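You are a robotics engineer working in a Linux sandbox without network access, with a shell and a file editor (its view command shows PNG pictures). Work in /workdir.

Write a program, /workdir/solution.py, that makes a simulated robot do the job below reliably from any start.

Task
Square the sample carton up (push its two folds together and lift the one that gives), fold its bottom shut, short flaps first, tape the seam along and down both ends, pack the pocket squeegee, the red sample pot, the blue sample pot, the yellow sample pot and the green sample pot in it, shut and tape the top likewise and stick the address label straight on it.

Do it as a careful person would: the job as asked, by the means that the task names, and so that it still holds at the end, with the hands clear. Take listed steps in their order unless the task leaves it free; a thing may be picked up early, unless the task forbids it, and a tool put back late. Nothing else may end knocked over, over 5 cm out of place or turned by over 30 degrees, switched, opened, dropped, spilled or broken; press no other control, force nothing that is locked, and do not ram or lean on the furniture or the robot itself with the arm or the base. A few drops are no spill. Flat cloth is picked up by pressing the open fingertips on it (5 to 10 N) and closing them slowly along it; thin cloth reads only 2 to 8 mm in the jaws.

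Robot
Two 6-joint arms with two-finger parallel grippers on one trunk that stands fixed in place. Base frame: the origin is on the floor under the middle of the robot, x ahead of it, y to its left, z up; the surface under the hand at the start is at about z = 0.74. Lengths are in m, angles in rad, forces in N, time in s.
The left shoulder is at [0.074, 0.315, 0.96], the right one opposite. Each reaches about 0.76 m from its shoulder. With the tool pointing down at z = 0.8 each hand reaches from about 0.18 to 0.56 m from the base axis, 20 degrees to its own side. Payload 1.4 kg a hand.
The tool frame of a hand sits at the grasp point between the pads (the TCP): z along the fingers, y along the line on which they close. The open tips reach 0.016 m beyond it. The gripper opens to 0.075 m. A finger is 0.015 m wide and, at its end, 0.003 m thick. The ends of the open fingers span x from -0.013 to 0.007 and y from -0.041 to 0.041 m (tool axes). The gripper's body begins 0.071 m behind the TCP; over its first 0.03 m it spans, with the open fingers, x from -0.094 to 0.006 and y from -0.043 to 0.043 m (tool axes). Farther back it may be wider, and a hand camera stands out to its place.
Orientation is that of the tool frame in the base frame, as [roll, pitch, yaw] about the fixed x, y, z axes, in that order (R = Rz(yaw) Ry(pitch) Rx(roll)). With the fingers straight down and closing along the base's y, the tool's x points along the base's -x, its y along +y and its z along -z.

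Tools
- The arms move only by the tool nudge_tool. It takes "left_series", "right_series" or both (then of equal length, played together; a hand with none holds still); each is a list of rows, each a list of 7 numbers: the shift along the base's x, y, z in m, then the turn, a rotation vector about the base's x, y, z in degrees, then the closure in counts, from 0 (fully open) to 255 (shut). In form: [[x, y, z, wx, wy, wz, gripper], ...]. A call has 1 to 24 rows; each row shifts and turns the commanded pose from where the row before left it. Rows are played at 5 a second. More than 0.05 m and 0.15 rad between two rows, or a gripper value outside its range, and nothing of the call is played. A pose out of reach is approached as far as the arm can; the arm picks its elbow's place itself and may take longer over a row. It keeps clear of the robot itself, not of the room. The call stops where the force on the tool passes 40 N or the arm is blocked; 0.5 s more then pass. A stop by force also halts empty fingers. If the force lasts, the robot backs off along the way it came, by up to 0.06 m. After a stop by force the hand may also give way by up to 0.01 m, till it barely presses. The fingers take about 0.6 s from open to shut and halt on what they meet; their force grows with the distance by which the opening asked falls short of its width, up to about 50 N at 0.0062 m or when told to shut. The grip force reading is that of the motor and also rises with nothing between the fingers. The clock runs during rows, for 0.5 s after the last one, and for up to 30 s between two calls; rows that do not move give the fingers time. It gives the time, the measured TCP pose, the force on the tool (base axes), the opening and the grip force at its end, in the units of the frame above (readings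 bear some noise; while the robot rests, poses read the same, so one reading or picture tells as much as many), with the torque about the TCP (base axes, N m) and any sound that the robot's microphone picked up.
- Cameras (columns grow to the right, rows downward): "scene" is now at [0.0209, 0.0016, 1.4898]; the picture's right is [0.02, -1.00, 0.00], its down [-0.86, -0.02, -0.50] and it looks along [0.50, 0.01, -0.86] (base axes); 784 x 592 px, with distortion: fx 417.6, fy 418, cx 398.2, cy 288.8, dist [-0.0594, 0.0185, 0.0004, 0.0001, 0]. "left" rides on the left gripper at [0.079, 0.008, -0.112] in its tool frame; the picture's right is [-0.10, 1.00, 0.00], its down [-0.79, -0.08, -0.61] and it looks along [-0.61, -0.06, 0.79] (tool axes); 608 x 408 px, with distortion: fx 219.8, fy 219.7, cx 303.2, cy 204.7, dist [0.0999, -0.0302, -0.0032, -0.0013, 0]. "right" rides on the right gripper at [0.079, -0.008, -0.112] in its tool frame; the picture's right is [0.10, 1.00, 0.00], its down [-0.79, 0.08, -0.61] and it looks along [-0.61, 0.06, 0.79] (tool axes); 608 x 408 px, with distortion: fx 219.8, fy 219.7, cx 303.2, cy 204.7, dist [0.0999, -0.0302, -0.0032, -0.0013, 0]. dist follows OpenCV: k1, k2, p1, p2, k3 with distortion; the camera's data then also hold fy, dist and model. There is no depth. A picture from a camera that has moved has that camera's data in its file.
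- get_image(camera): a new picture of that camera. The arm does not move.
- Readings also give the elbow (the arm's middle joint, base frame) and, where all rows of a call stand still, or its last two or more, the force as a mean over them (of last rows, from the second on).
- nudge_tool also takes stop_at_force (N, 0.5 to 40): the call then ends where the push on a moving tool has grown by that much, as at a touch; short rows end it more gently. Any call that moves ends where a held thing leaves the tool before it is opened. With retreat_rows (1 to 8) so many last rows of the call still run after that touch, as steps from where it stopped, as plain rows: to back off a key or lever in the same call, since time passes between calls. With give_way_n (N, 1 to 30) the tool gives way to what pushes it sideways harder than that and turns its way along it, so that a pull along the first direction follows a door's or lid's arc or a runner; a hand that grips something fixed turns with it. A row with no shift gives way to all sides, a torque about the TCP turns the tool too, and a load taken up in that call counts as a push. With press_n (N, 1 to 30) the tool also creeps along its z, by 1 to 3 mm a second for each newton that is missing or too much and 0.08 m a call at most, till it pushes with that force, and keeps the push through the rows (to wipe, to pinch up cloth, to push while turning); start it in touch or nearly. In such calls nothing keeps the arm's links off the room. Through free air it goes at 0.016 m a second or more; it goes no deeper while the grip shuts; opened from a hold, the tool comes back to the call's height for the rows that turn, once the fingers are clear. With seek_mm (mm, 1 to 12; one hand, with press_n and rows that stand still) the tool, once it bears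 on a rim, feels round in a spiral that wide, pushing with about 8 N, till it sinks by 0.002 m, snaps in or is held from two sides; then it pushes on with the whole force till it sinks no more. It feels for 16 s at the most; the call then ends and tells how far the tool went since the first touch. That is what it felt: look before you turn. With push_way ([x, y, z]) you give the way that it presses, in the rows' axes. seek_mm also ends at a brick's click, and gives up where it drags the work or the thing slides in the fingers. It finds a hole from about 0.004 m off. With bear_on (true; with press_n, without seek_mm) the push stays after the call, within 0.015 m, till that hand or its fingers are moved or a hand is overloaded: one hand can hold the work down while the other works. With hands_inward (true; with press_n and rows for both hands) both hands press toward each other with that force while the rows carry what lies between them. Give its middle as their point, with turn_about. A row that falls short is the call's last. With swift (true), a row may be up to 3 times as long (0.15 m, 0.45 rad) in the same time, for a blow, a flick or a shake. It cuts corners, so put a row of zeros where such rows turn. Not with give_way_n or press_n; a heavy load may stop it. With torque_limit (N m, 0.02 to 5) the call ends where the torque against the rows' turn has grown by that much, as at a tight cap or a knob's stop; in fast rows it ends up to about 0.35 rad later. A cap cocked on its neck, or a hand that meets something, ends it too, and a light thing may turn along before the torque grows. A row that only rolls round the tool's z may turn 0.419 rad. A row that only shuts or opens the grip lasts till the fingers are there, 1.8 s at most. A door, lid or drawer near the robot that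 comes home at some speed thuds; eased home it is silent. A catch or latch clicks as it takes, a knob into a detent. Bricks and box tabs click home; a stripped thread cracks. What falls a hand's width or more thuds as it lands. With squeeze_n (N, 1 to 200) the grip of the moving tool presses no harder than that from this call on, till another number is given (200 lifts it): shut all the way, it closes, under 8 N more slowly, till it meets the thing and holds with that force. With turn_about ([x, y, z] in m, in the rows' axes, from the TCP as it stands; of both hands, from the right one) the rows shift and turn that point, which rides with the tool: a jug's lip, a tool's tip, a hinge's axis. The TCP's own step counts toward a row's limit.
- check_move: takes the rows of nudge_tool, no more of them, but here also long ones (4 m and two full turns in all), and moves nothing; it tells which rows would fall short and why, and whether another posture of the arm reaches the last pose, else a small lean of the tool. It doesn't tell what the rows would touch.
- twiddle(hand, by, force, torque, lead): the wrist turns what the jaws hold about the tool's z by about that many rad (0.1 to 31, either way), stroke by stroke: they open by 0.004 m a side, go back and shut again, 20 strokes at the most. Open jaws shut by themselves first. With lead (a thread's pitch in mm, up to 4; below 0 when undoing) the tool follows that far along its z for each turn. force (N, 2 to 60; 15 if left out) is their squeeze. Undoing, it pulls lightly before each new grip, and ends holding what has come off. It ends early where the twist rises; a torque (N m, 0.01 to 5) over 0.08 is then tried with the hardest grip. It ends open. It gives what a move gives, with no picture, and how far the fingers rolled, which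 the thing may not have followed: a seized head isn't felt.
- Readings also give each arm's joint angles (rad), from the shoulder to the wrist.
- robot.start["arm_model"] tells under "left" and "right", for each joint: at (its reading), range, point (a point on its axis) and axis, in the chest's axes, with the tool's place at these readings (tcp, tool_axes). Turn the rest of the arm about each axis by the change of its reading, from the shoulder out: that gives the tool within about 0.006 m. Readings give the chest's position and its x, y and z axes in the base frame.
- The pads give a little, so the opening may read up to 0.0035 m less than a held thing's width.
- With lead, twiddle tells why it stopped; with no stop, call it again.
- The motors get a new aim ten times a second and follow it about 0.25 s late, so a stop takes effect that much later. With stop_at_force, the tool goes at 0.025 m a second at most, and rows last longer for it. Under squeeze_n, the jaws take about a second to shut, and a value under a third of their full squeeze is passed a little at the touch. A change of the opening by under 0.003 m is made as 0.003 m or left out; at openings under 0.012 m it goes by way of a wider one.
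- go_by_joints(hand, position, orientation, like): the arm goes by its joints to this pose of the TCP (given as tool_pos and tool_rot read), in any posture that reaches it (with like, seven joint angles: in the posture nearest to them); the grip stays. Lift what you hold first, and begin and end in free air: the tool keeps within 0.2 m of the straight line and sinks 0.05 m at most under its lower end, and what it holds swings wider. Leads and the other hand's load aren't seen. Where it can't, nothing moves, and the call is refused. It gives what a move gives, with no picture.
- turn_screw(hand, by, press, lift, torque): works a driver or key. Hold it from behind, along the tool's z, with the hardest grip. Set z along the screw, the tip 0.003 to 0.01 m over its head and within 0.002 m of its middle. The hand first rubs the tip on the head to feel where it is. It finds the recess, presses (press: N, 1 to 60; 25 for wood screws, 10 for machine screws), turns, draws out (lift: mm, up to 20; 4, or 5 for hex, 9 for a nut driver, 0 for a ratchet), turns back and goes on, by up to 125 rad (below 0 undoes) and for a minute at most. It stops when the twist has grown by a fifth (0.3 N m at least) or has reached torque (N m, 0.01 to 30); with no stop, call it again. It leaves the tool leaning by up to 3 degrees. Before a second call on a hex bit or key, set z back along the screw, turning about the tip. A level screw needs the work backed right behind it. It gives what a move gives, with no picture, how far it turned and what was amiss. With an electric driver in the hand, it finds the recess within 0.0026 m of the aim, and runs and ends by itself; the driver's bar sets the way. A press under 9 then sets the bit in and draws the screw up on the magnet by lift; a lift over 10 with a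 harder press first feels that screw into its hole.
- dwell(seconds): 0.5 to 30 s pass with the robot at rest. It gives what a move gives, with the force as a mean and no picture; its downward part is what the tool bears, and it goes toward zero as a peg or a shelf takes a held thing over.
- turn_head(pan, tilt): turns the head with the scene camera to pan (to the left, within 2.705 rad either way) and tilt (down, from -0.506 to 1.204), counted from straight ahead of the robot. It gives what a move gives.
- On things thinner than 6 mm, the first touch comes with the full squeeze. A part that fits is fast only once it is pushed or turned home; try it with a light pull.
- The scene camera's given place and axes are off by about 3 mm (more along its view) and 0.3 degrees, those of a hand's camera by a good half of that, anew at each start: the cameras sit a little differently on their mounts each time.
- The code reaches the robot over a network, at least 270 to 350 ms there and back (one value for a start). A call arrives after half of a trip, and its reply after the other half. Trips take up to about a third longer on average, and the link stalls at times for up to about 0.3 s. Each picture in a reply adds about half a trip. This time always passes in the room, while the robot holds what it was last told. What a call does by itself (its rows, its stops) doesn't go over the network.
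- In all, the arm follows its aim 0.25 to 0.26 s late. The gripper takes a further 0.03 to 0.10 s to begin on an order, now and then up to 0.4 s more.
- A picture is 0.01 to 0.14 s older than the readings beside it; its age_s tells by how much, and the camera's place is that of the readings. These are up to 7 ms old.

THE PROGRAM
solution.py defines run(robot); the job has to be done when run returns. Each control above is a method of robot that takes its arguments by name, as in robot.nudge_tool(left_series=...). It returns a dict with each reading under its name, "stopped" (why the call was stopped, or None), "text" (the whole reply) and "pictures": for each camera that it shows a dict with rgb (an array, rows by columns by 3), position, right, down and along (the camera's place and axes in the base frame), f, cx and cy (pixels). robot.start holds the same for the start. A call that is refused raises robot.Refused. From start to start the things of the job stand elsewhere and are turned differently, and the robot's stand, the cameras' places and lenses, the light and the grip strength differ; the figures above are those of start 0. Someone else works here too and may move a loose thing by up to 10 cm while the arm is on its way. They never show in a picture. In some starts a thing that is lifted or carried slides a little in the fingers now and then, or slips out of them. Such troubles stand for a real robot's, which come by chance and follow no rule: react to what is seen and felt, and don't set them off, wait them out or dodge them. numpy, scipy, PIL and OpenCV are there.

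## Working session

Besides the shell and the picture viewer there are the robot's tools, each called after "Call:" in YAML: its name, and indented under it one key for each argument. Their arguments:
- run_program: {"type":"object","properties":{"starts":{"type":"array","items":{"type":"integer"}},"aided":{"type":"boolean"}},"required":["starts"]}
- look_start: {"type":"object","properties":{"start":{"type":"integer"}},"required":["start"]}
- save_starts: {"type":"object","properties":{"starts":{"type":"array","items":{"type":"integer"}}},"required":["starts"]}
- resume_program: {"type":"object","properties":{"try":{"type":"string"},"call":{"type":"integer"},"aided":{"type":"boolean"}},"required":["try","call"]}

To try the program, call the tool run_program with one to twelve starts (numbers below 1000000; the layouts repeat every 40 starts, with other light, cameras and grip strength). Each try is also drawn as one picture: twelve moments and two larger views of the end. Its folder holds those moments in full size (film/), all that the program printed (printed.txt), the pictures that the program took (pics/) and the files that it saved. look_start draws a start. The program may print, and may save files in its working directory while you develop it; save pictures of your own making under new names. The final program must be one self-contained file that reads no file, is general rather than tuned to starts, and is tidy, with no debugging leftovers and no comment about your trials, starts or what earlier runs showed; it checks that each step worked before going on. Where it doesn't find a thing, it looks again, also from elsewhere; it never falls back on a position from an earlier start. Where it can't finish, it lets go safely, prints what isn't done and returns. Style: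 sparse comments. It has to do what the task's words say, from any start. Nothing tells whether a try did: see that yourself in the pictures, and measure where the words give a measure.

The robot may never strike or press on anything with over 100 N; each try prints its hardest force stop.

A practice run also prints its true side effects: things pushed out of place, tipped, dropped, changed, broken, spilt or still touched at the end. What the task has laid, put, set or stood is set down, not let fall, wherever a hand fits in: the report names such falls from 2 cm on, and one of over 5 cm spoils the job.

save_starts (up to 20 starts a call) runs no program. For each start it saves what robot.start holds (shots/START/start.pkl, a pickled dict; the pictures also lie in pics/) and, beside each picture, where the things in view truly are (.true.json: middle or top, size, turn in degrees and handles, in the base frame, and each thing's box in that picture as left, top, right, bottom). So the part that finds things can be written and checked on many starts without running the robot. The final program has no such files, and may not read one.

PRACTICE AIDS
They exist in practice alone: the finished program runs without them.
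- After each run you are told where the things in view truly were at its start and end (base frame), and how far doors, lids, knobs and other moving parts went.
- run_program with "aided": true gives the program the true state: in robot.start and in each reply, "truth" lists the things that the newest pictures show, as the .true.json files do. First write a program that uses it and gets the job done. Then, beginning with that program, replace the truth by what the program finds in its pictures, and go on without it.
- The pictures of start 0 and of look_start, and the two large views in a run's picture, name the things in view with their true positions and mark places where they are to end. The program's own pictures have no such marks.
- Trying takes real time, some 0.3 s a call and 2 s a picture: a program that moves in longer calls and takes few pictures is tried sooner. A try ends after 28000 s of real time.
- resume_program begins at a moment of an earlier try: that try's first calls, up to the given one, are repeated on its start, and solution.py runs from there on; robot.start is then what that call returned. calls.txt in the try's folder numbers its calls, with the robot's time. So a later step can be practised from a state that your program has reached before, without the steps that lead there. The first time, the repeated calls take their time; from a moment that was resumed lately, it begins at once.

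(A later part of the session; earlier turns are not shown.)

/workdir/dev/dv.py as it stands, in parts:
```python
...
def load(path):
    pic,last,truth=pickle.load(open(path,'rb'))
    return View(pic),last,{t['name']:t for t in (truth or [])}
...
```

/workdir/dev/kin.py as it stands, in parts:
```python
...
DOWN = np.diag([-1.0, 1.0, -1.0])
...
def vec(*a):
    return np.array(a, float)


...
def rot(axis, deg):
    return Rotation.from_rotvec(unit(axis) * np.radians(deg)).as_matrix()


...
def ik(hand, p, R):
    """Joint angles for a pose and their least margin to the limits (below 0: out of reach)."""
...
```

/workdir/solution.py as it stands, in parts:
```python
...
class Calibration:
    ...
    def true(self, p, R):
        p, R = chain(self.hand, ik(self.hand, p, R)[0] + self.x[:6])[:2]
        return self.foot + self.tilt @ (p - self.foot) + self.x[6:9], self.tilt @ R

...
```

```bash
cd /workdir/dev; cat e11.py; echo -------; cat e12.py; echo ------; cat e13.py; cat dv.py mont.py; cat ../runs/021_start16/printed.txt | tail -30
```

```text
def wall_angle(b):
    T = b.robot.truth
    for k in b.robot.fresh:
        if k.endswith(('left wall', 'right wall')): return T[k]['now']
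    return 180 - T['sample carton back wall']['now']


def run(robot):
    b, m = restore(robot, '017_start16', 'alone')
    o, C = vec(0.334, -0.142, TABLE), rot(Z, -91)
    U, V = C[:, 0], C[:, 1]
    at = lambda u, v, w: o + C @ vec(u, v, w)
    RL = frame(-Z + 0.3 * U, -V)
    def top(th, deep=0.0):
        t = np.radians(th)
        return at(-0.01 + 0.152 * np.cos(t), 0, 0.004 + 0.152 * np.sin(t) - deep) - RL @ vec(0, 0, 0.016), RL
    b.move(left=[(b.aim('left')[0] + 0.05 * Z, RL), top(118, -0.03)])
    b.move(left=top(120, 0.006), step=0.01)
    p, R = b.aim('right')
    b.move(right=[(p + 0.1 * U + 0.03 * Z, R), (p + 0.15 * U + 0.1 * Z, R)])
    tell(b, 'handed'); b.look(); angles(b)
    now = 120
    for goal in (150, 160):
        b.move(left=[top(a, 0.006) for a in np.linspace(now, goal, 10)], step=0.012)
        tell(b, f'th {goal}'); b.look(); angles(b)
        b.move(left=[top(a, 0.004) for a in np.linspace(goal, 112, 10)], step=0.012)
        keep(b, f'at{goal}')
        now = 112
        b.look(); angles(b)
    b.move(left=[top(100, 0.0), top(95, -0.04)], step=0.012)
    b.look(); angles(b)
    keep(b, 'sq', o=o, C=C)
-------


def run(robot):
    b, m = resume_raw(robot, '017_start16', 'alone', '018_start16', 103)
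    o, C = vec(0.334, -0.145, TABLE), rot(Z, -91)
    U, V = C[:, 0], C[:, 1]
    at = lambda u, v, w: o + C @ vec(u, v, w)
    RL = frame(-Z + 0.3 * U, -V)
    def top(th, deep=0.0):
        t = np.radians(th)
        return at(-0.01 + 0.152 * np.cos(t), 0, 0.004 + 0.152 * np.sin(t) - deep) - RL @ vec(0, 0, 0.016), RL
    b.move(left=top(137, 0.008), step=0.01)
    b.call('dwell', seconds=30); b.look(); angles(b)
    b.move(left=[top(a, 0.003) for a in np.linspace(135, 95, 10)] + [top(90, -0.05)], step=0.012)
    b.look(); angles(b)
    b.call('dwell', seconds=10); b.look(); angles(b)
    keep(b, 'sq')
    o, C = carton_truth(b); U, V = C[:, 0], C[:, 1]
    # back top flap: fold down with a fingertip, several depths
    RL = frame(-Z + 0.3 * U, -V)
    th = np.radians(wall_angle(b)); uc, top_w = 0.15 * np.cos(th), 0.004 + 0.15 * np.sin(th)
    log('hinge', uc, top_w)
    RR = frame(-Z, -V)
    def flap(a, r=0.055, deep=0.0):
        t = np.radians(a)
        return at(uc, -0.051 - r * np.cos(t) + deep * np.sin(t), top_w - r * np.sin(t) - deep * np.cos(t)) - RR @ vec(0.007 if a < 10 else -0.013, 0, 0.016), RR
    b.move(left=top(np.degrees(th), -0.02)); b.move(left=(at(uc - 0.09, 0.03, top_w + 0.016 - 0.003), RL), step=0.01)
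    b.move(right=(at(0.2, -0.1, 0.25), RR)); b.move(right=flap(-25))
    for goal in (30, 60):
        b.move(right=[flap(a) for a in range(0, goal + 1, 10)], step=0.012)
        tell(b, f'flap {goal}'); b.look(); angles(b)
        b.move(right=[flap(a) for a in range(goal, -21, -10)], step=0.015)
        b.look(); angles(b)
------


def run(robot):
    b, m = restore(robot, '019_start16', 'sq')
    o, C = vec(0.334, -0.146, TABLE), rot(Z, -91)
    U, V = C[:, 0], C[:, 1]
    at = lambda u, v, w: o + C @ vec(u, v, w)
    g = b.robot.truth['red tape gun']
    G = rot(Z, g['yaw']); go = vec(*g['centre']) - 0.003 * X
    p, R = go + G @ vec(-0.065, -0.017, -0.004), G @ DOWN
    RL = frame(-Z + 0.55 * U, -V)
    stop = at(-0.113, 0, 0.09) - RL @ vec(0, 0, 0.016), RL
    b.jaws(right=0.06, rows=1)
    swing(b, right=(p + 0.13 * Z, R), left=shifted(stop, 0.1 * Z - 0.02 * U))
    b.move(right=(p + 0.04 * Z, R), left=stop); b.settle('right', 'left')
    b.move(right=(p, R), step=0.02); b.settle('right')
    b.jaws(right=0)
    GP = vec(-0.204, 0.032, -0.004)
    b.load['right'] = 3.7, DOWN.T @ vec(0.08, 0.017, 0.004)
    b.move(right=(p + 0.1 * Z, R), step=0.03)
    tell(b, 'lifted')
    def gun(c, phi, force=0.0):
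        G = C @ rot(Z, 180 - phi)
        return pressing((c + G @ GP, G @ DOWN), -force * U, c)
    def roller():
        p, R = b.pose('right'); G = R @ DOWN.T
        return ((C.T @ (p - G @ GP - o)) * 1000).round(), round(180 - np.degrees(np.arctan2(*(C.T @ G)[[1, 0], 0])) % 360, 1)
    log([round(b.margin('right', gun(at(0.12, 0, 0.077), phi)), 2) for phi in (30, 10, -20)])
    swing(b, right=gun(at(0.16, -0.02, 0.16), 30))
    b.move(right=gun(at(0.15, -0.02, 0.077), 30)); b.settle('right')
    tell(b, 'ready'); log(roller()); b.look(); keep(b, 'ready')
    for phi in (30, 5, -20):
        b.move(right=[gun(at(0.14, -0.02, 0.077), phi), gun(at(0.115, -0.02, 0.077), phi), gun(at(0.115, -0.02, 0.077), phi, 5)], step=0.01, rest=3)
        tell(b, f'press {phi}'); log(roller())
        b.move(right=gun(at(0.115, 0.025, 0.077), phi, 5), step=0.008, rest=2)
        tell(b, f'drag {phi}'); log(roller())
        b.move(right=gun(at(0.15, 0.025, 0.077), phi), step=0.01, rest=2)
        tell(b, f'off {phi}'); log(roller()); b.look(); angles(b)
import os, pickle, json, sys, glob, time
for _f in ('kin','cam','arms','see'): exec(open(f'/workdir/dev/{_f}.py').read())
np.set_printoptions(precision=4,suppress=True,linewidth=160)
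def load(path):
    pic,last,truth=pickle.load(open(path,'rb'))
    return View(pic),last,{t['name']:t for t in (truth or [])}
def lv(run,n):
    f=glob.glob(f'/workdir/runs/{run}*/v/{n:04d}_*.pkl')[0]
    v=View.__new__(View); v.__dict__.update(pickle.load(open(f,'rb'))); return v
def start_view(s,cam='scene'):
    d=pickle.load(open(f'/workdir/shots/{s}/start.pkl','rb')); v=View(d['pictures'][cam]); v.name=cam; v.given=v.p,v.R
    v.hands={h:(np.array(d[h+'_tool_pos']),Rotation.from_euler('xyz',d[h+'_tool_rot']).as_matrix(),d[h+'_gripper_width']) for h in SIDE}
    v.truth={t['name']:t for t in json.load(open(f'/workdir/shots/{s}/pics/000_{cam}.true.json'))['things']}
    return v
def ortho(v,o,ex,ey,ur,vr,res=0.0005,grid=0.01,gain=1.0):
    us=np.arange(ur[0],ur[1]-1e-9,res); vs=np.arange(vr[1],vr[0]+1e-9,-res)
    P=o+us[None,:,None]*ex+vs[:,None,None]*ey
    px=v.project(P).astype(np.float32)
    im=cv2.remap(v.rgb,px[...,0],px[...,1],cv2.INTER_CUBIC)[...,::-1]
    im=(255*(im/255.)**(1/gain)).astype(np.uint8).copy()
    if grid:
        for u in np.arange(np.ceil(ur[0]/grid)*grid,ur[1],grid):
            for w in np.arange(np.ceil(vr[0]/grid)*grid,vr[1],grid):
                c=(int(round((u-ur[0])/res)),int(round((vr[1]-w)/res)))
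                big=abs(u/grid/5-round(u/grid/5))<.01 and abs(w/grid/5-round(w/grid/5))<.01
                cv2.circle(im,c,2 if big else 1 if grid/res>25 else 0,(255,255,0),-1)
                if big: cv2.putText(im,f'{u*1000:.0f},{w*1000:.0f}',(c[0]+3,c[1]-3),0,0.33,(255,255,0),1,cv2.LINE_AA)
    return im
def sheet(name,ims,cols):
    H=max(a.shape[0] for a in ims);W=max(a.shape[1] for a in ims)
    ims=[cv2.copyMakeBorder(a,0,H-a.shape[0],0,W-a.shape[1],0) for a in ims]
    while len(ims)%cols: ims.append(np.zeros_like(ims[0]))
    cv2.imwrite('/workdir/pics/'+name+'.png',np.vstack([np.hstack(ims[i:i+cols]) for i in range(0,len(ims),cols)]))
import sys, cv2, numpy as np
# mont.py out cols scale [rot] files...
out,cols,sc=sys.argv[1],int(sys.argv[2]),float(sys.argv[3]); fs=sys.argv[4:]
crop=None; flip=False
while fs and (fs[0]=='rot' or fs[0].startswith('crop=')):
    if fs[0]=='rot': flip=True
    else: crop=[int(x) for x in fs[0][5:].split(',')]
    fs=fs[1:]
ims=[]
for f in fs:
    a=cv2.imread(f)
    if a is None: print('missing',f); continue
    if crop: a=a[crop[1]:crop[3],crop[0]:crop[2]]
    if flip: a=a[::-1,::-1].copy()
    if a.shape[1]==784: a=a[130:538,88:696]
    a=(255*(a/255.)**0.75).astype(np.uint8)
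    a=cv2.resize(a,None,fx=sc,fy=sc,interpolation=cv2.INTER_CUBIC if sc>1 else cv2.INTER_AREA)
    cv2.putText(a,f.split('/')[-1][:-4],(4,14),0,0.5,(0,255,255),1,cv2.LINE_AA)
    ims.append(a)
H=max(a.shape[0] for a in ims);W=max(a.shape[1] for a in ims)
ims=[cv2.copyMakeBorder(a,0,H-a.shape[0],0,W-a.shape[1],0) for a in ims]
while len(ims)%cols: ims.append(np.zeros_like(ims[0]))
cv2.imwrite('/workdir/pics/'+out+'.png',np.vstack([np.hstack(ims[i:i+cols]) for i in range(0,len(ims),cols)]))
```

Call:
look_start:
  start: 16

```text
time_s: 0.0
left_tool_pos: [0.3239, 0.2253, 1.0171]
left_tool_rot: [-3.135, 0.002, 3.141]
left_force: [0.4, 0.0, 0.8]
left_moment: [-0.02, 0.01, 0.01]
left_gripper_width: 0.075
left_finger_force: 0.0
left_joint angles: [0.234, 0.178, 0.0, 1.484, 1.477, 1.564, 0.234]
left_elbow: [0.125, 0.285, 1.22]
right_tool_pos: [0.2594, -0.0824, 0.991]
right_tool_rot: [3.137, -0.004, -3.14]
right_force: [0.4, -0.3, 1.1]
right_moment: [-0.01, 0.0, -0.02]
right_gripper_width: 0.075
right_finger_force: 0.1
right_joint angles: [0.726, 0.206, 0.0, 1.553, 1.381, 1.566, 0.726]
right_elbow: [0.116, -0.251, 1.2181]
chest position: [0.0, 0.0001, 0.9599]
chest axes: [[1.0, 0.0004, 0.0], [-0.0004, 1.0, 0.0], [0.0, 0.0, 1.0]]
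head pan, tilt: [-0.101, 1.087]
pictures: runs/022_start16/pics/000_scene.png, runs/022_start16/pics/000_right.png, runs/022_start16/pics/000_left.png
```

View /workdir/runs/022_start16/pics/000_scene.png

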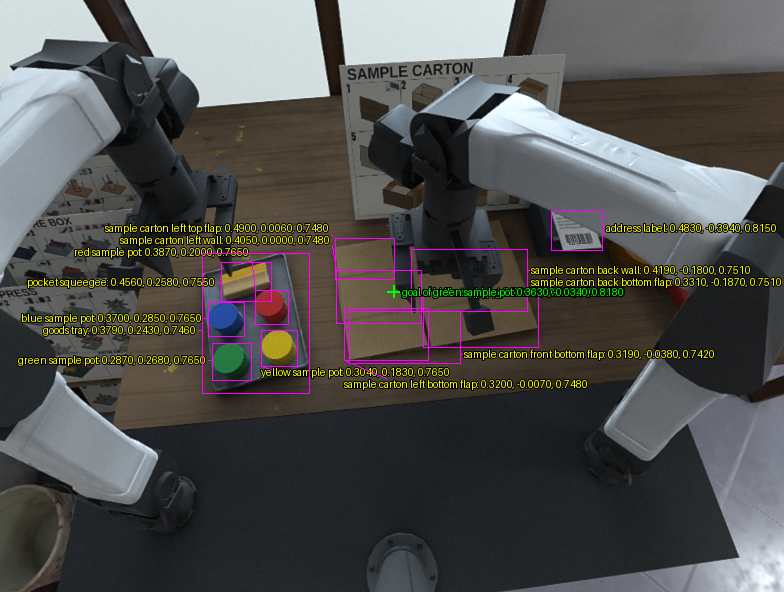

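```bash
cd /workdir; cat shots/16/pics/000_scene.true.json | python3 -c "
import json,sys
d=json.load(sys.stdin)
for k,v in d.items():
    if k!='things': print(k,v)
for t in d['things']: print(t)
"; ls runs/019_start16 runs/019_start16/v pics | head -120
```

```text
time_s 0.0
{'name': 'sample carton', 'centre': [0.407, -0.03, 0.742], 'size': [0.21, 0.101, 0.004], 'yaw': -85.0, 'tilt': 0, 'foot_top_z': [0.74, 0.743]}
{'name': 'pocket squeegee', 'centre': [0.456, 0.258, 0.755], 'size': [0.09, 0.054, 0.022], 'yaw': 105.0, 'tilt': 0, 'foot_top_z': [0.744, 0.766], 'box': [221, 262, 271, 301]}
{'name': 'sample carton inside', 'top': [0.363, -0.034, 0.818], 'size': [0.198, 0.138], 'yaw': -85.0}
{'name': 'red sample pot', 'centre': [0.387, 0.2, 0.765], 'size': [0.054, 0.054, 0.042], 'yaw': 90.0, 'tilt': 0, 'foot_top_z': [0.744, 0.786], 'box': [255, 290, 288, 324]}
{'name': 'blue sample pot', 'centre': [0.37, 0.285, 0.765], 'size': [0.054, 0.054, 0.042], 'yaw': 99.0, 'tilt': 0, 'foot_top_z': [0.744, 0.786], 'box': [208, 302, 244, 336]}
{'name': 'yellow sample pot', 'centre': [0.304, 0.183, 0.765], 'size': [0.054, 0.054, 0.042], 'yaw': 108.0, 'tilt': 0, 'foot_top_z': [0.744, 0.786], 'box': [261, 330, 297, 366]}
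{'name': 'green sample pot', 'centre': [0.287, 0.268, 0.765], 'size': [0.054, 0.054, 0.042], 'yaw': 117.0, 'tilt': 0, 'foot_top_z': [0.744, 0.786], 'box': [212, 343, 251, 380]}
{'name': 'address label', 'centre': [0.483, -0.394, 0.815], 'size': [0.076, 0.114, 0.0], 'yaw': -91.0, 'tilt': 0, 'foot_top_z': [0.814, 0.816], 'box': [551, 211, 602, 250]}
{'name': 'sample carton front bottom flap', 'centre': [0.319, -0.038, 0.742], 'handles': [[0.286, -0.006, 0.742]], 'moves': 'turns', 'axis': [-0.08, 1.0, 0.0], 'pivot': [0.357, -0.034, 0.742], 'now': 0.0, 'shut_open': [90.0, 0.0], 'box': [349, 311, 460, 363]}
{'name': 'sample carton left bottom flap', 'centre': [0.32, -0.007, 0.748], 'handles': [[0.293, -0.033, 0.749]], 'moves': 'turns', 'axis': [0.08, -1.0, 0.03], 'pivot': [0.358, -0.004, 0.748], 'now': 0.0, 'shut_open': [90.0, 0.0], 'box': [344, 308, 428, 360]}
{'name': 'sample carton back bottom flap', 'centre': [0.331, -0.187, 0.751], 'handles': [[0.304, -0.223, 0.751]], 'moves': 'turns', 'axis': [0.08, -1.0, 0.0], 'pivot': [0.369, -0.184, 0.751], 'now': 0.0, 'shut_open': [90.0, 0.0], 'box': [423, 292, 538, 347]}
{'name': 'goods tray', 'centre': [0.379, 0.243, 0.746], 'size': [0.17, 0.25, 0.012], 'yaw': 102.0, 'tilt': 0, 'foot_top_z': [0.74, 0.752], 'box': [202, 253, 309, 393]}
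{'name': 'sample carton left wall', 'centre': [0.405, 0.0, 0.748], 'moves': 'turns', 'axis': [-1.0, -0.08, 0.0], 'pivot': [0.411, -0.075, 0.749], 'now': 2.0, 'shut_open': [90.0, 0.0], 'box': [336, 270, 421, 323]}
{'name': 'sample carton back wall', 'centre': [0.419, -0.18, 0.751], 'moves': 'turns', 'axis': [-1.0, -0.08, 0.0], 'pivot': [0.428, -0.285, 0.749], 'now': 178.0, 'shut_open': [90.0, 0.0], 'box': [411, 249, 527, 311]}
{'name': 'sample carton left top flap', 'centre': [0.49, 0.006, 0.748], 'handles': [[0.519, 0.009, 0.748]], 'moves': 'turns', 'axis': [-0.08, 1.0, -0.03], 'pivot': [0.452, 0.003, 0.748], 'now': 0.0, 'shut_open': [90.0, 0.0], 'box': [335, 238, 394, 279]}
{'name': 'sample carton front top flap', 'centre': [0.496, -0.023, 0.742], 'handles': [[0.526, -0.021, 0.742]], 'moves': 'turns', 'axis': [0.08, -1.0, 0.0], 'pivot': [0.458, -0.026, 0.742], 'now': 0.0, 'shut_open': [90.0, 0.0]}
pics:
a.png
b.png
c.png
m0.png
z1.png
z2.png

runs/019_start16:
calls.txt
film
film.png
log.txt
pics
printed.txt
raw.pkl
solution.py
state_sq.pkl
v

runs/019_start16/v:
0106_scene.jpg
0106_scene.pkl
0108_scene.jpg
0108_scene.pkl
0110_scene.jpg
0110_scene.pkl
0116_scene.jpg
0116_scene.pkl
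0118_scene.jpg
0118_scene.pkl
0120_scene.jpg
0120_scene.pkl
0122_scene.jpg
0122_scene.pkl
```

```bash
cd /workdir; for r in 002_start1 004_start2 007_start16 008_start16 009_start16 020_start16 021_start16; do echo $r; ls runs/$r/v 2>/dev/null | grep jpg | tr '\n' ' '; ls runs/$r/pics | grep png | tr '\n' ' '; echo; done; python3 - <<'E'
import json,glob
for f in sorted(glob.glob('/workdir/shots/*/pics/000_scene.true.json'))[:12]:
    for t in json.load(open(f))['things']:
        if 'gun' in t['name']: print(t)
E
cat dev/e6.py; cat runs/021_start16/solution.py | tail -45
```

```text
002_start1
000_left.png 000_right.png 000_scene.png 
004_start2
000_left.png 000_right.png 000_scene.png 005_right.png 008_right.png 010_right.png 012_right.png 015_right.png 017_right.png 020_right.png 023_right.png 026_right.png 029_right.png 031_right.png 033_right.png 037_scene.png 039_scene.png 
007_start16
0033_right.jpg 0036_right.jpg 0039_right.jpg 0041_right.jpg 0042_scene.jpg 0044_right.jpg 0045_scene.jpg 0047_left.jpg 0049_left.jpg 0051_left.jpg 0053_left.jpg 045_right.png 049_right.png 053_right.png 055_right.png 056_scene.png 058_right.png 059_scene.png 061_left.png 064_left.png 067_left.png 069_left.png 
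008_start16
0046_left.jpg 0047_scene.jpg 0049_left.jpg 0051_left.jpg 0053_left.jpg 0055_left.jpg 0056_scene.jpg 0058_left.jpg 0060_left.jpg 063_left.png 064_scene.png 066_left.png 068_left.png 071_left.png 073_left.png 074_scene.png 076_left.png 078_left.png 
009_start16
0050_left.jpg 0052_left.jpg 0054_left.jpg 0056_left.jpg 0058_left.jpg 0060_left.jpg 0061_scene.jpg 065_scene.png 068_left.png 071_left.png 073_left.png 075_left.png 078_left.png 080_left.png 081_scene.png 
020_start16
0125_scene.jpg 0129_scene.jpg 0133_scene.jpg 0137_scene.jpg 150_scene.png 166_scene.png 170_scene.png 174_scene.png 178_scene.png 
021_start16
0051_left.jpg 0054_left.jpg 0058_left.jpg 0061_left.jpg 0065_left.jpg 0068_left.jpg 0069_scene.jpg 063_scene.png 068_left.png 072_left.png 077_left.png 081_left.png 086_left.png 089_left.png 091_scene.png 
{'name': 'red tape gun', 'centre': [0.402, -0.464, 0.769], 'size': [0.307, 0.125, 0.058], 'yaw': 22.0, 'tilt': 0, 'foot_top_z': [0.74, 0.798], 'handles': [[0.321, -0.515, 0.769]], 'box': [603, 261, 682, 392]}
{'name': 'red tape gun', 'centre': [0.478, -0.638, 0.769], 'size': [0.307, 0.125, 0.058], 'yaw': 7.0, 'tilt': 0, 'foot_top_z': [0.74, 0.798], 'handles': [[0.388, -0.668, 0.769]], 'box': [619, 144, 715, 272]}
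{'name': 'red tape gun', 'centre': [0.486, -0.556, 0.769], 'size': [0.307, 0.125, 0.058], 'yaw': 6.0, 'tilt': 0, 'foot_top_z': [0.74, 0.798], 'handles': [[0.394, -0.583, 0.769]], 'box': [533, 257, 609, 355]}


def gun_R(lean, az=0.0):
    return rot(Z, az) @ rot(Y, -lean) @ np.column_stack([-Z, X, -Y])


def run(robot):
    b, m = restore(robot, '008_start16', 'above')
    GR = rot(Y, -30) @ DOWN
    GP = vec(-0.191, 0.032, -0.004)
    b.load['right'] = 3.7, GR.T @ vec(0.067, 0.017, 0.004)
    hand = lambda c, G, f=0.0: pressing((c + G @ GP, G @ GR), -f * Z, c)
    def roller():
        p, R = b.pose('right'); G = R @ GR.T
        return ((p - G @ GP) * 1000).round(), round(np.degrees(np.arctan2(G[0, 0], -G[2, 0])), 1), round(np.degrees(np.arcsin(G[2, 2])), 1)
    def go(x, z, lean, az, f, tag, look=False, rest=2):
        b.move(right=hand(vec(x, -0.14, z), gun_R(lean, az), f), step=0.012, rest=rest)
        tell(b, tag, ['right']); log(roller())
        if look: b.look('left')
    log([[round(b.margin('right', hand(vec(0.42, -0.14, 0.765), gun_R(l, az))), 2) for l in (-30, -15, 0, 20, 45)] for az in (-30, -15, 0, 15, 30, 45)])
    for lean, f in ((20, 18), (45, 10), (0, 10)):
        go(0.45, 0.79, lean, 0, 0, 'above')
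        go(0.45, 0.764, lean, 0, f, 'press', rest=10)
        go(0.39, 0.764, lean, 0, f, 'drag', True)
        go(0.43, 0.764, lean, 0, f, 'back')
        go(0.40, 0.80, lean, 0, 0, 'lift', True)
    b.look(); angles(b)


def carton_truth(b):
    """Front wall's frame from the newest picture."""
    T = b.robot.truth
    c = T['sample carton inside'] if 'sample carton inside' in b.robot.fresh else None
    if 'sample carton' in b.robot.fresh:
        c = T['sample carton']
        return vec(*c['centre'][:2], TABLE), rot(Z, c['yaw'])
    C = rot(Z, c['yaw'])
    return vec(*c['top'][:2], TABLE) + 0.0445 * C[:, 1], C


def wall_angle(b):
    T = b.robot.truth
    for k in b.robot.fresh:
        if k.endswith(('left wall', 'right wall')): return T[k]['now']
    return 180 - T['sample carton back wall']['now']


def gun_R(lean, az=0.0):
    return rot(Z, az) @ rot(Y, -lean) @ np.column_stack([-Z, X, -Y])


def run(robot):
    b, m = restore(robot, '008_start16', 'above')
    GR = rot(Y, -30) @ DOWN
    GP = vec(-0.191, 0.032, -0.004)
    b.load['right'] = 3.7, GR.T @ vec(0.067, 0.017, 0.004)
    hand = lambda c, G, f=0.0: pressing((c + G @ GP, G @ GR), -f * Z, c)
    def roller():
        p, R = b.pose('right'); G = R @ GR.T
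        return ((p - G @ GP) * 1000).round(), round(np.degrees(np.arctan2(G[0, 0], -G[2, 0])), 1), round(np.degrees(np.arcsin(G[2, 2])), 1)
    def go(x, z, lean, az, f, tag, look=False, rest=2):
        b.move(right=hand(vec(x, -0.14, z), gun_R(lean, az), f), step=0.012, rest=rest)
        tell(b, tag, ['right']); log(roller())
        if look: b.look('left')
    log([[round(b.margin('right', hand(vec(0.42, -0.14, 0.765), gun_R(l, az))), 2) for l in (-30, -15, 0, 20, 45)] for az in (-30, -15, 0, 15, 30, 45)])
    for lean, f in ((20, 18), (45, 10), (0, 10)):
        go(0.45, 0.79, lean, 0, 0, 'above')
        go(0.45, 0.764, lean, 0, f, 'press', rest=10)
        go(0.39, 0.764, lean, 0, f, 'drag', True)
        go(0.43, 0.764, lean, 0, f, 'back')
        go(0.40, 0.80, lean, 0, 0, 'lift', True)
    b.look(); angles(b)
```

```bash
cd /workdir; python3 dev/mont.py a 3 0.9 runs/007_start16/v/00{33,36,39,41,44}_right.jpg runs/007_start16/v/00{47,49,51,53}_left.jpg
```

```text
(no output)
```

View /workdir/pics/a.png

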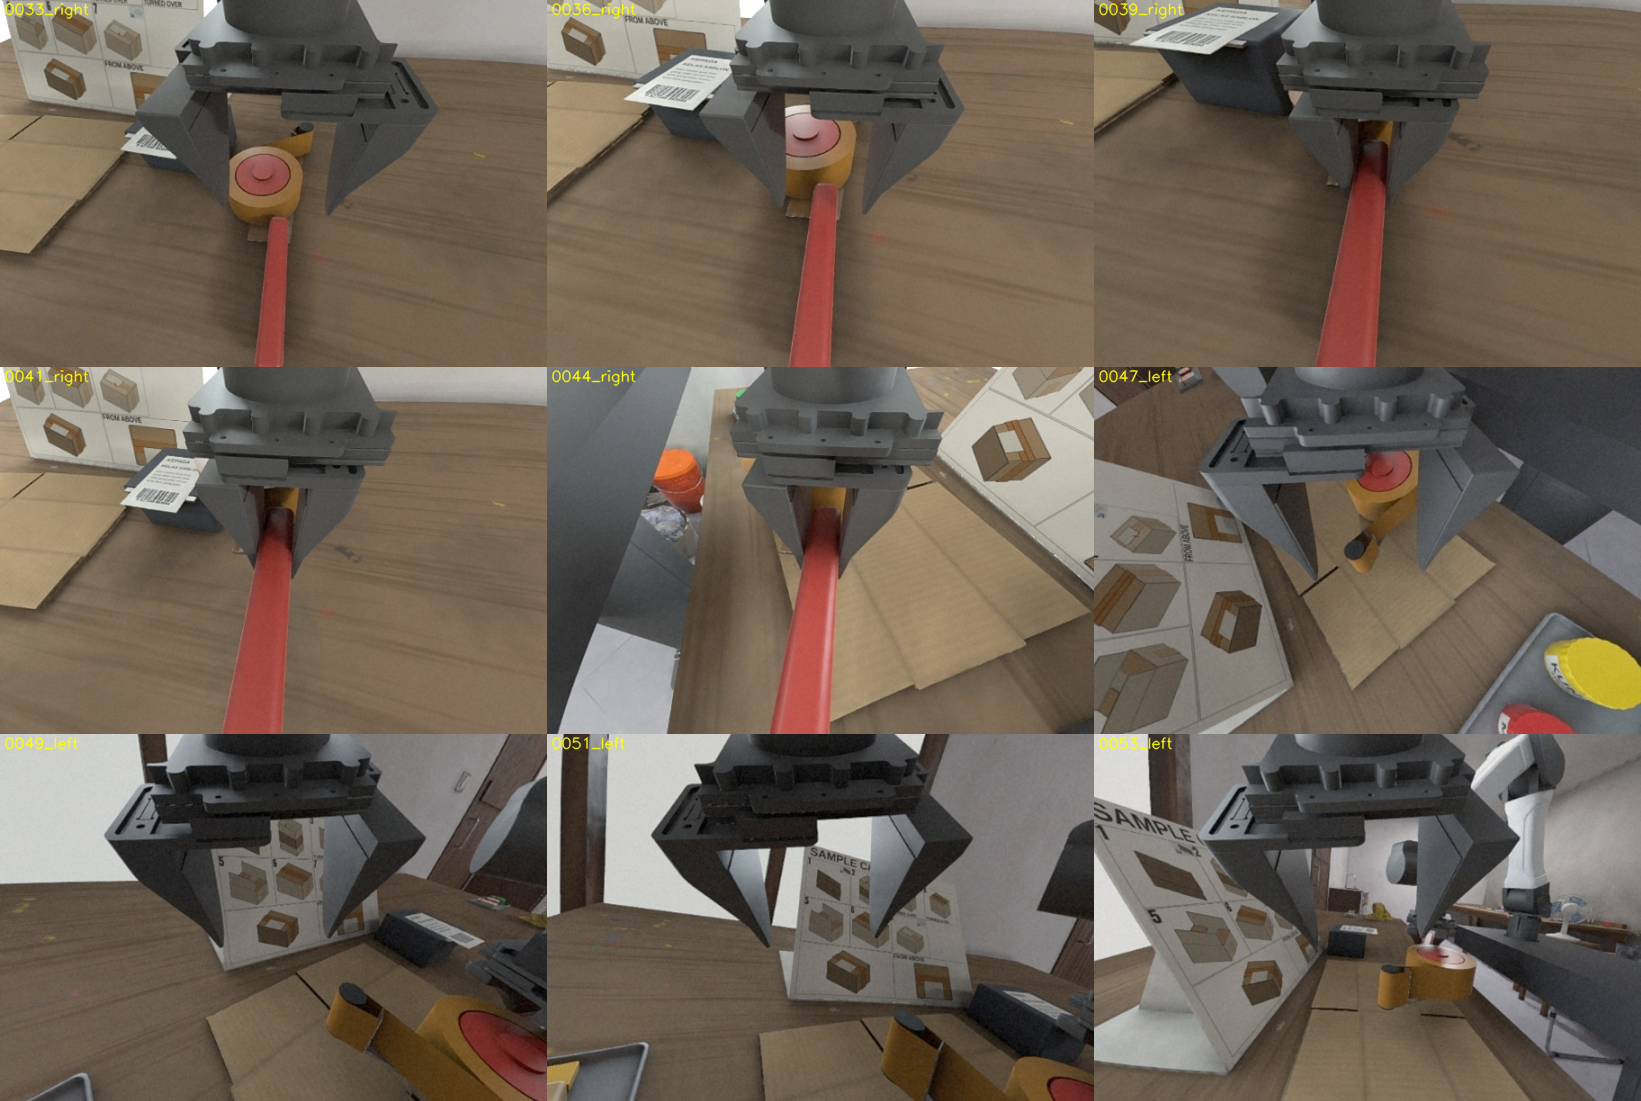

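```bash
cd /workdir; python3 - <<'E'
import cv2,numpy as np
def c(f,x0,y0,x1,y1,s=4):
    a=cv2.imread(f)[y0:y1,x0:x1]
    a=(255*(a/255.)**0.65).astype(np.uint8)
    return cv2.resize(a,None,fx=s,fy=s,interpolation=cv2.INTER_CUBIC)
r='runs/007_start16/v/'
ims=[c(r+'0033_right.jpg',240,125,380,275,3.6),c(r+'0047_left.jpg',250,85,390,235,3.6),c(r+'0049_left.jpg',350,255,490,405,3.6)]
ims2=[c(r+'0051_left.jpg',355,258,495,408,3.6),c(r+'0053_left.jpg',300,200,440,350,3.6)]
a=cv2.imread('runs/021_start16/v/0054_left.jpg'); ims2.append(cv2.resize(a[0:408,114:494],(ims2[0].shape[1],ims2[0].shape[0])))
cv2.imwrite('pics/a.png',np.vstack([np.hstack(ims),np.hstack(ims2)]))
E
```

```text
(no output)
```

View /workdir/pics/a.png

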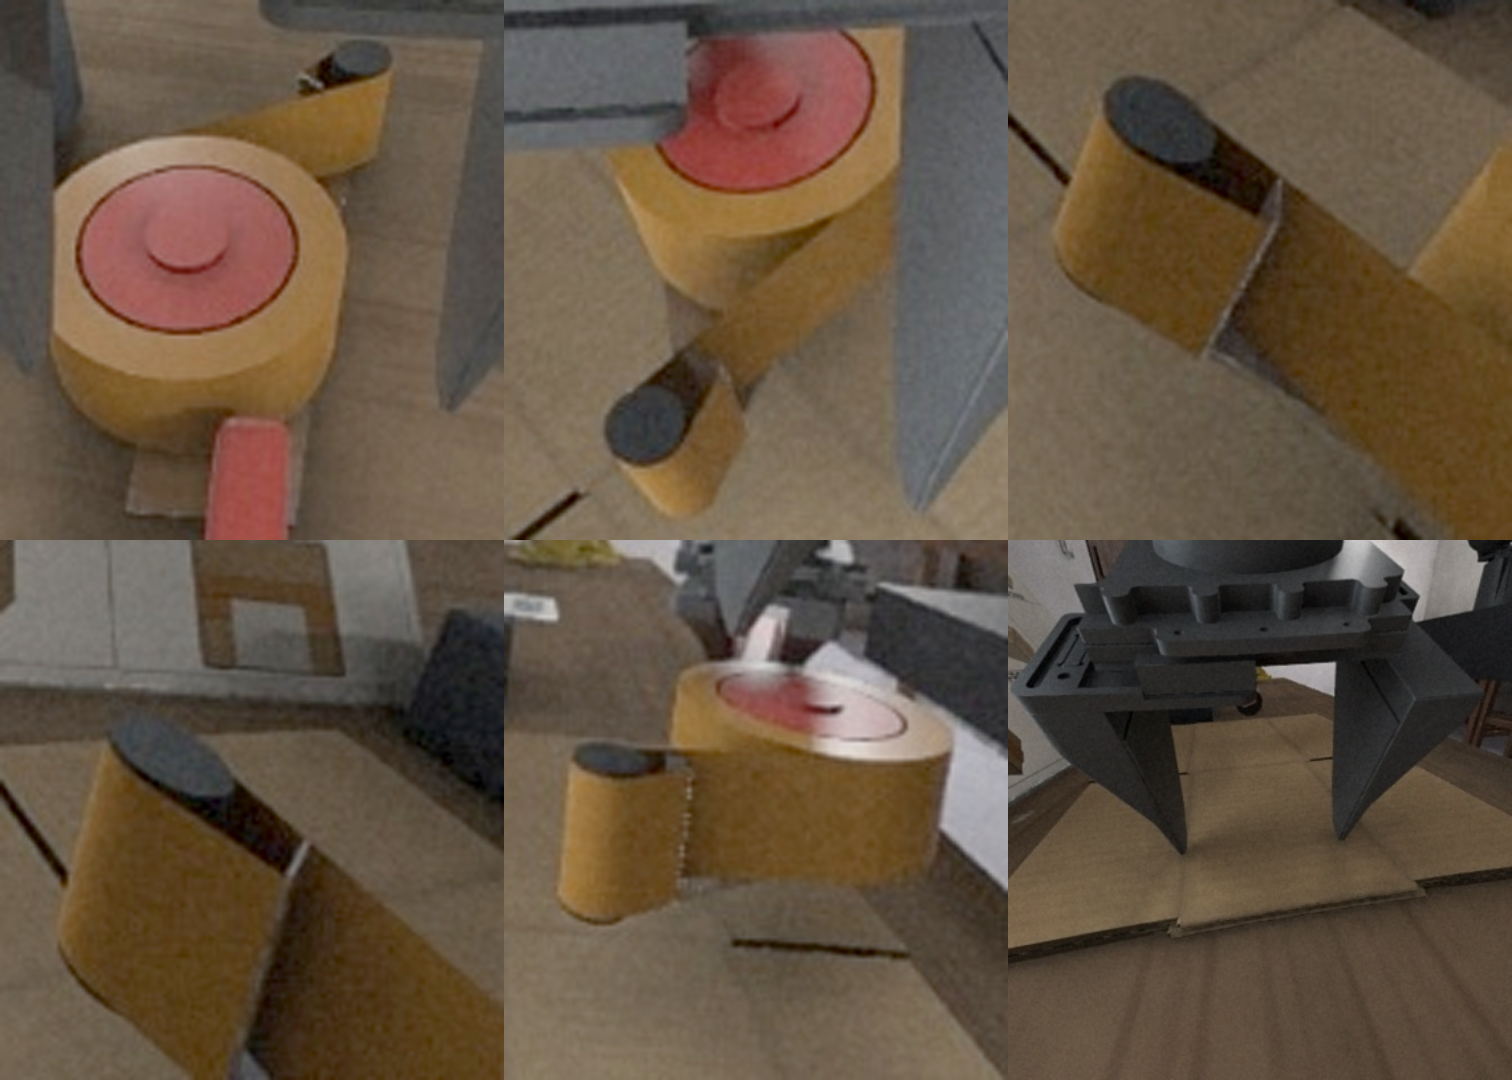

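View /workdir/runs/020_start16/film.png

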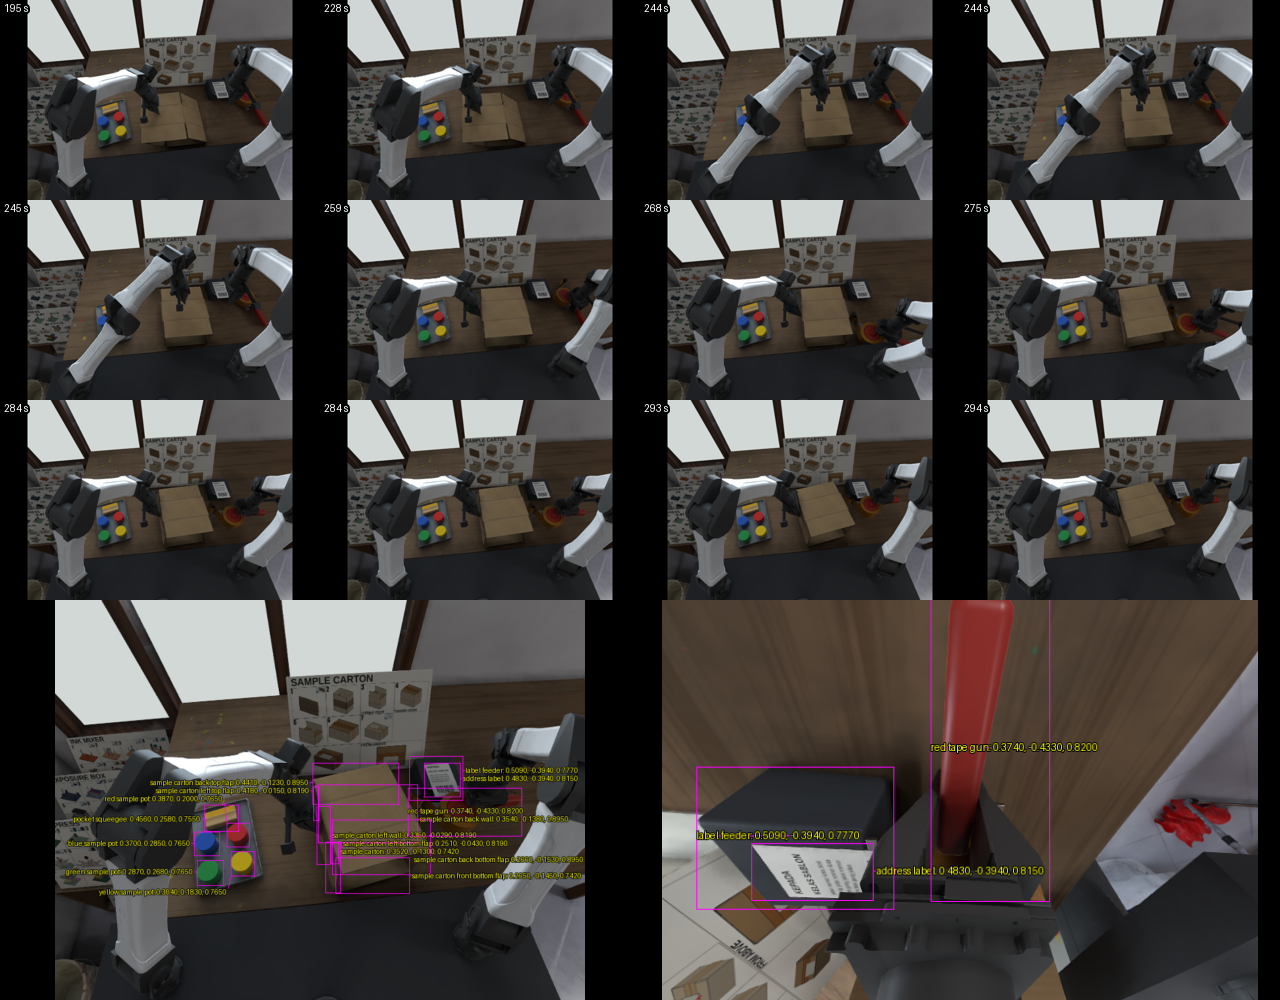

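```bash
cd /workdir; cat runs/020_start16/printed.txt | tail -20; cat runs/020_start16/log.txt | cut -c1-220; ls runs/020_start16/film; tail -25 runs/019_start16/log.txt | cut -c1-250
```

```text
#120 t=260.6 lifted | l [335. -24. 841.] lag [-1.  1. -3.] [0.5 0.2 0.1] F [-1.  1. -0.] w 0.0 | r [ 342. -583.  850.] lag [  1.  -3. -15.] [ 0.3  0.3 -0.3] F [ 2. -2. -6.] w 21.7
[np.float64(0.44), np.float64(0.19), np.float64(-0.24)]
#124 t=267.4 ready | l [335. -24. 841.] lag [-1.  1. -3.] [0.5 0.2 0.1] F [ 0. -0. -2.] w 0.0 | r [ 178. -453.  811.] lag [-1.  1. -2.] [ 0.2  0.3 -0.1] F [ 0.  0. -4.] w 21.7
(array([149., -21.,  75.]), np.float64(30.1))
KEEP ready at call 125 t=267.4
  #126 nudge_tool ["right hand out of reach, approached as far as the arm can: row 2 (row 2: the arm would meet the robot's body; short by 0.004 m and 0.0 rad)"]
#126 t=269.2 press 30 | l [335. -24. 841.] lag [-1.  1. -3.] [0.5 0.2 0.1] F [-0. -0. -0.] w 0.0 | r [ 179. -449.  811.] lag [0. 0. 0.] [0. 0. 0.] F [-0. -1. -4.] w 21.7
(array([145., -20.,  75.]), np.float64(30.2))
#127 t=272.3 drag 30 | l [332. -18. 839.] lag [-4.  8. -5.] [2.2 1.1 0.5] F [ 0.  2. -0.] w 0.0 | r [ 227. -411.  814.] lag [3. 8. 1.] [ 2.1 -0.7  1. ] F [-3. -4. -4.] w 21.7
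(array([105.,  25.,  85.]), np.float64(29.0))
#128 t=274.8 off 30 | l [334. -21. 841.] lag [-2.  5. -3.] [1.5 0.8 0.4] F [-1.  1. -1.] w 0.0 | r [ 225. -452.  814.] lag [1. 3. 1.] [ 0.5 -0.7  0. ] F [-0.  1. -4.] w 21.7
(array([147.,  26.,  81.]), np.float64(30.0))
    bb=0 bt=0 bw=90.5 Fb=0.4 lb=0 lt=1.3 lw=89.5 ('carton', [0.342, -0.135, 0.742], -86.0, 0) ('pe gun', [0.254, -0.386, 0.82], 59.0, 1)
#130 t=279.0 press 5 | l [334. -19. 840.] lag [-2.  6. -4.] [1.8 0.7 0.5] F [0. 2. 0.] w 0.0 | r [ 260. -455.  813.] lag [ 1.  6. -0.] [1.8 0.  0.7] F [ 0. -4. -4.] w 21.7
(array([109., -22.,  83.]), np.float64(4.3))
#131 t=281.4 drag 5 | l [334. -19. 840.] lag [-2.  6. -4.] [1.9 0.8 0.5] F [-0.  1.  0.] w 0.0 | r [ 303. -453.  813.] lag [-1.  8. -0.] [2.  0.1 1. ] F [-1. -3. -3.] w 21.7
(array([107.,  21.,  84.]), np.float64(4.0))
#132 t=283.9 off 5 | l [334. -19. 840.] lag [-2.  6. -4.] [1.9 0.7 0.5] F [-0.  1. -1.] w 0.0 | r [ 308. -494.  814.] lag [5. 2. 1.] [ 0.6 -0.6  0.2] F [-2.  2. -4.] w 21.7
(array([148.,  29.,  81.]), np.float64(4.8))
    bb=0 bt=0 bw=92.2 Fb=0.4 lb=0 lt=1.3 lw=87.8 ('carton', [0.34, -0.131, 0.742], -87.0, 0) ('pe gun', [0.309, -0.426, 0.82], 84.0, 1)
#134 t=287.7 press -20 | l [334. -19. 840.] lag [-2.  6. -4.] [1.8 0.7 0.5] F [ 0.  2. -0.] w 0.0 | r [ 334. -458.  812.] lag [-14.   6.  -1.] [  2.4   0.7 -17.5] F [ 1. -3. -4.] w 21.7
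(array([107.,  29.,  84.]), np.float64(-2.5))
#135 t=290.4 drag -20 | l [334. -19. 840.] lag [-2.  7. -4.] [1.9 0.8 0.5] F [-0.  1. -0.] w 0.0 | r [ 381. -453.  811.] lag [-12.  11.  -2.] [  3.1   0.4 -14.5] F [-3. -1. -4.] w 21.7
(array([101.,  65.,  86.]), np.float64(-5.5))
#136 t=292.8 off -20 | l [335. -19. 840.] lag [-2.  6. -4.] [1.9 0.8 0.5] F [-0.  0. -0.] w 0.0 | r [ 379. -500.  816.] lag [-13.   0.   3.] [  0.6  -0.5 -19.8] F [-3.  2. -4.] w 21.7
(array([149.,  83.,  82.]), np.float64(-0.2))
    bb=0 bt=0 bw=93.3 lb=0 lt=1.3 lw=86.7 ('carton', [0.352, -0.13, 0.742], -80.0, 0) ('pe gun', [0.374, -0.433, 0.82], 89.0, 1)
00_195s.png
01_228s.png
02_244s.png
03_244s.png
04_245s.png
05_259s.png
06_268s.png
07_275s.png
08_284s.png
09_284s.png
10_293s.png
11_294s.png
    bb=0 bt=0 bw=45 Fb=0.4 lb=0 lt=1.3 lw=135 rw=135 ('carton', [0.334, -0.146, 0.742], -91.0, 0)
    bb=0 bt=0 bw=87.3 Fb=0.4 lb=0 lt=1.3 lw=92.7 rb=-0 rt=-0 rw=92.7 ('carton', [0.334, -0.146, 0.742], -91.0, 0)
    bb=0 bt=0 bw=87.3 Fb=0.4 lb=0 lt=1.3 lw=92.7 rb=-0 rt=-0 rw=92.7 ('carton', [0.334, -0.146, 0.742], -91.0, 0)
KEEP sq at call 110 t=244.2
hinge -0.007065967606446416 0.1538334812442955
#115 t=254.0 flap 30 | l [363. -51. 909.] lag [-3. -2.  2.] [-0.2  0.9 -0. ] F [-0. -1.  2.] w 0.0 | r [ 229. -123.  896.] lag [ 6. 14. 14.] [ 4.  -1.  -0.3] F [-4.  1.  8.] w 0.0
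    bb=12.1 bt=0 bw=72.8 Fb=1.9 lb=-1.2 lt=1.3 lw=107.2 rb=-0 rt=-0 rw=107.2 ('carton', [0.331, -0.147, 0.743], -94.0, 2)
    bb=1.6 bt=0 bw=77.7 Fb=1.3 lb=-1.2 lt=1.3 lw=102.3 rb=-0 rt=-0 rw=102.3 ('carton', [0.331, -0.147, 0.742], -94.0, 0)
#119 t=260.0 flap 60 | l [364. -51. 909.] lag [-2. -2.  3.] [-0.3  0.6 -0. ] F [ 1. -1.  1.] w 0.0 | r [ 245. -128.  868.] lag [ 3. 10.  5.] [ 2.7  0.1 -0.5] F [1. 2. 3.] w 0.0
    bb=4 bt=0 bw=46.7 Fb=1.3 lb=-1.3 lt=1.3 lw=133.3 rb=-0 rw=133.3 ('carton', [0.348, -0.199, 0.743], -89.0, 1)
    bb=1.6 bt=0 bw=87.3 Fb=1.3 lb=-1.3 lt=1.3 lw=92.7 rb=-0 rw=92.7 ('carton', [0.345, -0.203, 0.742], -88.0, 0)
```

```bash
cd /workdir; python3 dev/mont.py a 4 0.6 rot runs/004_start2/pics/0{05,08,10,12,15,17,20,23,26,29,31,33}_right.png
```

```text
(no output)
```

View /workdir/pics/a.png

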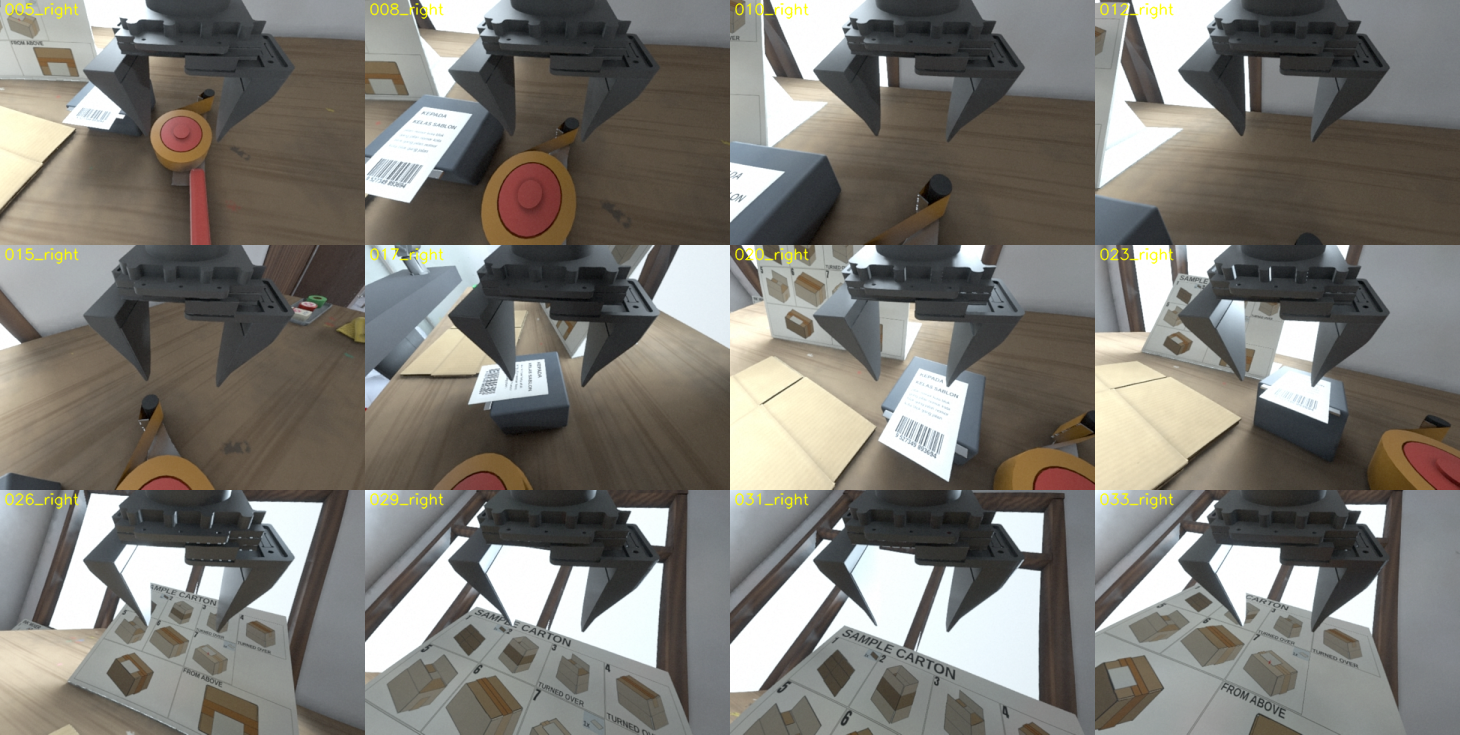

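```bash
cd /workdir/dev; cat > k1.py <<'E'
from dv import *
def gun_R(lean, az=0.0):
    return rot(Z, az) @ rot(Y, -lean) @ np.column_stack([-Z, X, -Y])
def worst(h,c,top,az,alpha,flip,gx=-0.052):
    GR = rot(Y, -alpha) @ DOWN @ (rot(Z,180) if flip else np.eye(3))
    GP = vec(gx-0.139, 0.032, -0.004)
    d=rot(Z,az)@X; m=9
    for s,z,lean in ((0.117,-0.055,5),(0.117,0.01,10),(0,0.012,30),(-0.11,0.012,50),(-0.117,-0.055,55),(-0.117,-0.055,35)):
        G=gun_R(lean,az); r=vec(c[0],c[1],top+z)+s*d
        m=min(m,ik(h,r+G@GP,G@GR)[1])
    return m
azs=list(range(-135,136,15))
for flip in (0,1):
  for alpha in (15,30,45):
    for c in ((0.36,-0.1),(0.46,-0.1),(0.4,0.05)):
        print(flip,alpha,c,' '.join(f'{az}:{min(worst("right",c,0.85,az,alpha,flip),worst("right",c,0.97,az,alpha,flip)):.2f}' for az in azs if min(worst("right",c,0.85,az,alpha,flip),worst("right",c,0.97,az,alpha,flip))>0))
E
python3 k1.py
```

```text
0 15 (0.36, -0.1) 
0 15 (0.46, -0.1) 
0 15 (0.4, 0.05) 
0 30 (0.36, -0.1) 
0 30 (0.46, -0.1) 
0 30 (0.4, 0.05) 
0 45 (0.36, -0.1) 
0 45 (0.46, -0.1) 
0 45 (0.4, 0.05) 
1 15 (0.36, -0.1) -75:0.22 -60:0.33 -45:0.46 -30:0.25
1 15 (0.46, -0.1) -75:0.39 -60:0.56 -45:0.53 -30:0.27
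1 15 (0.4, 0.05) -45:0.57 -30:0.63 -15:0.38
1 30 (0.36, -0.1) -60:0.28 -45:0.35 -30:0.43 -15:0.21
1 30 (0.46, -0.1) -60:0.41 -45:0.34
1 30 (0.4, 0.05) -45:0.01 -30:0.18
1 45 (0.36, -0.1) -45:0.01 -30:0.14
1 45 (0.46, -0.1) 
1 45 (0.4, 0.05) 
```

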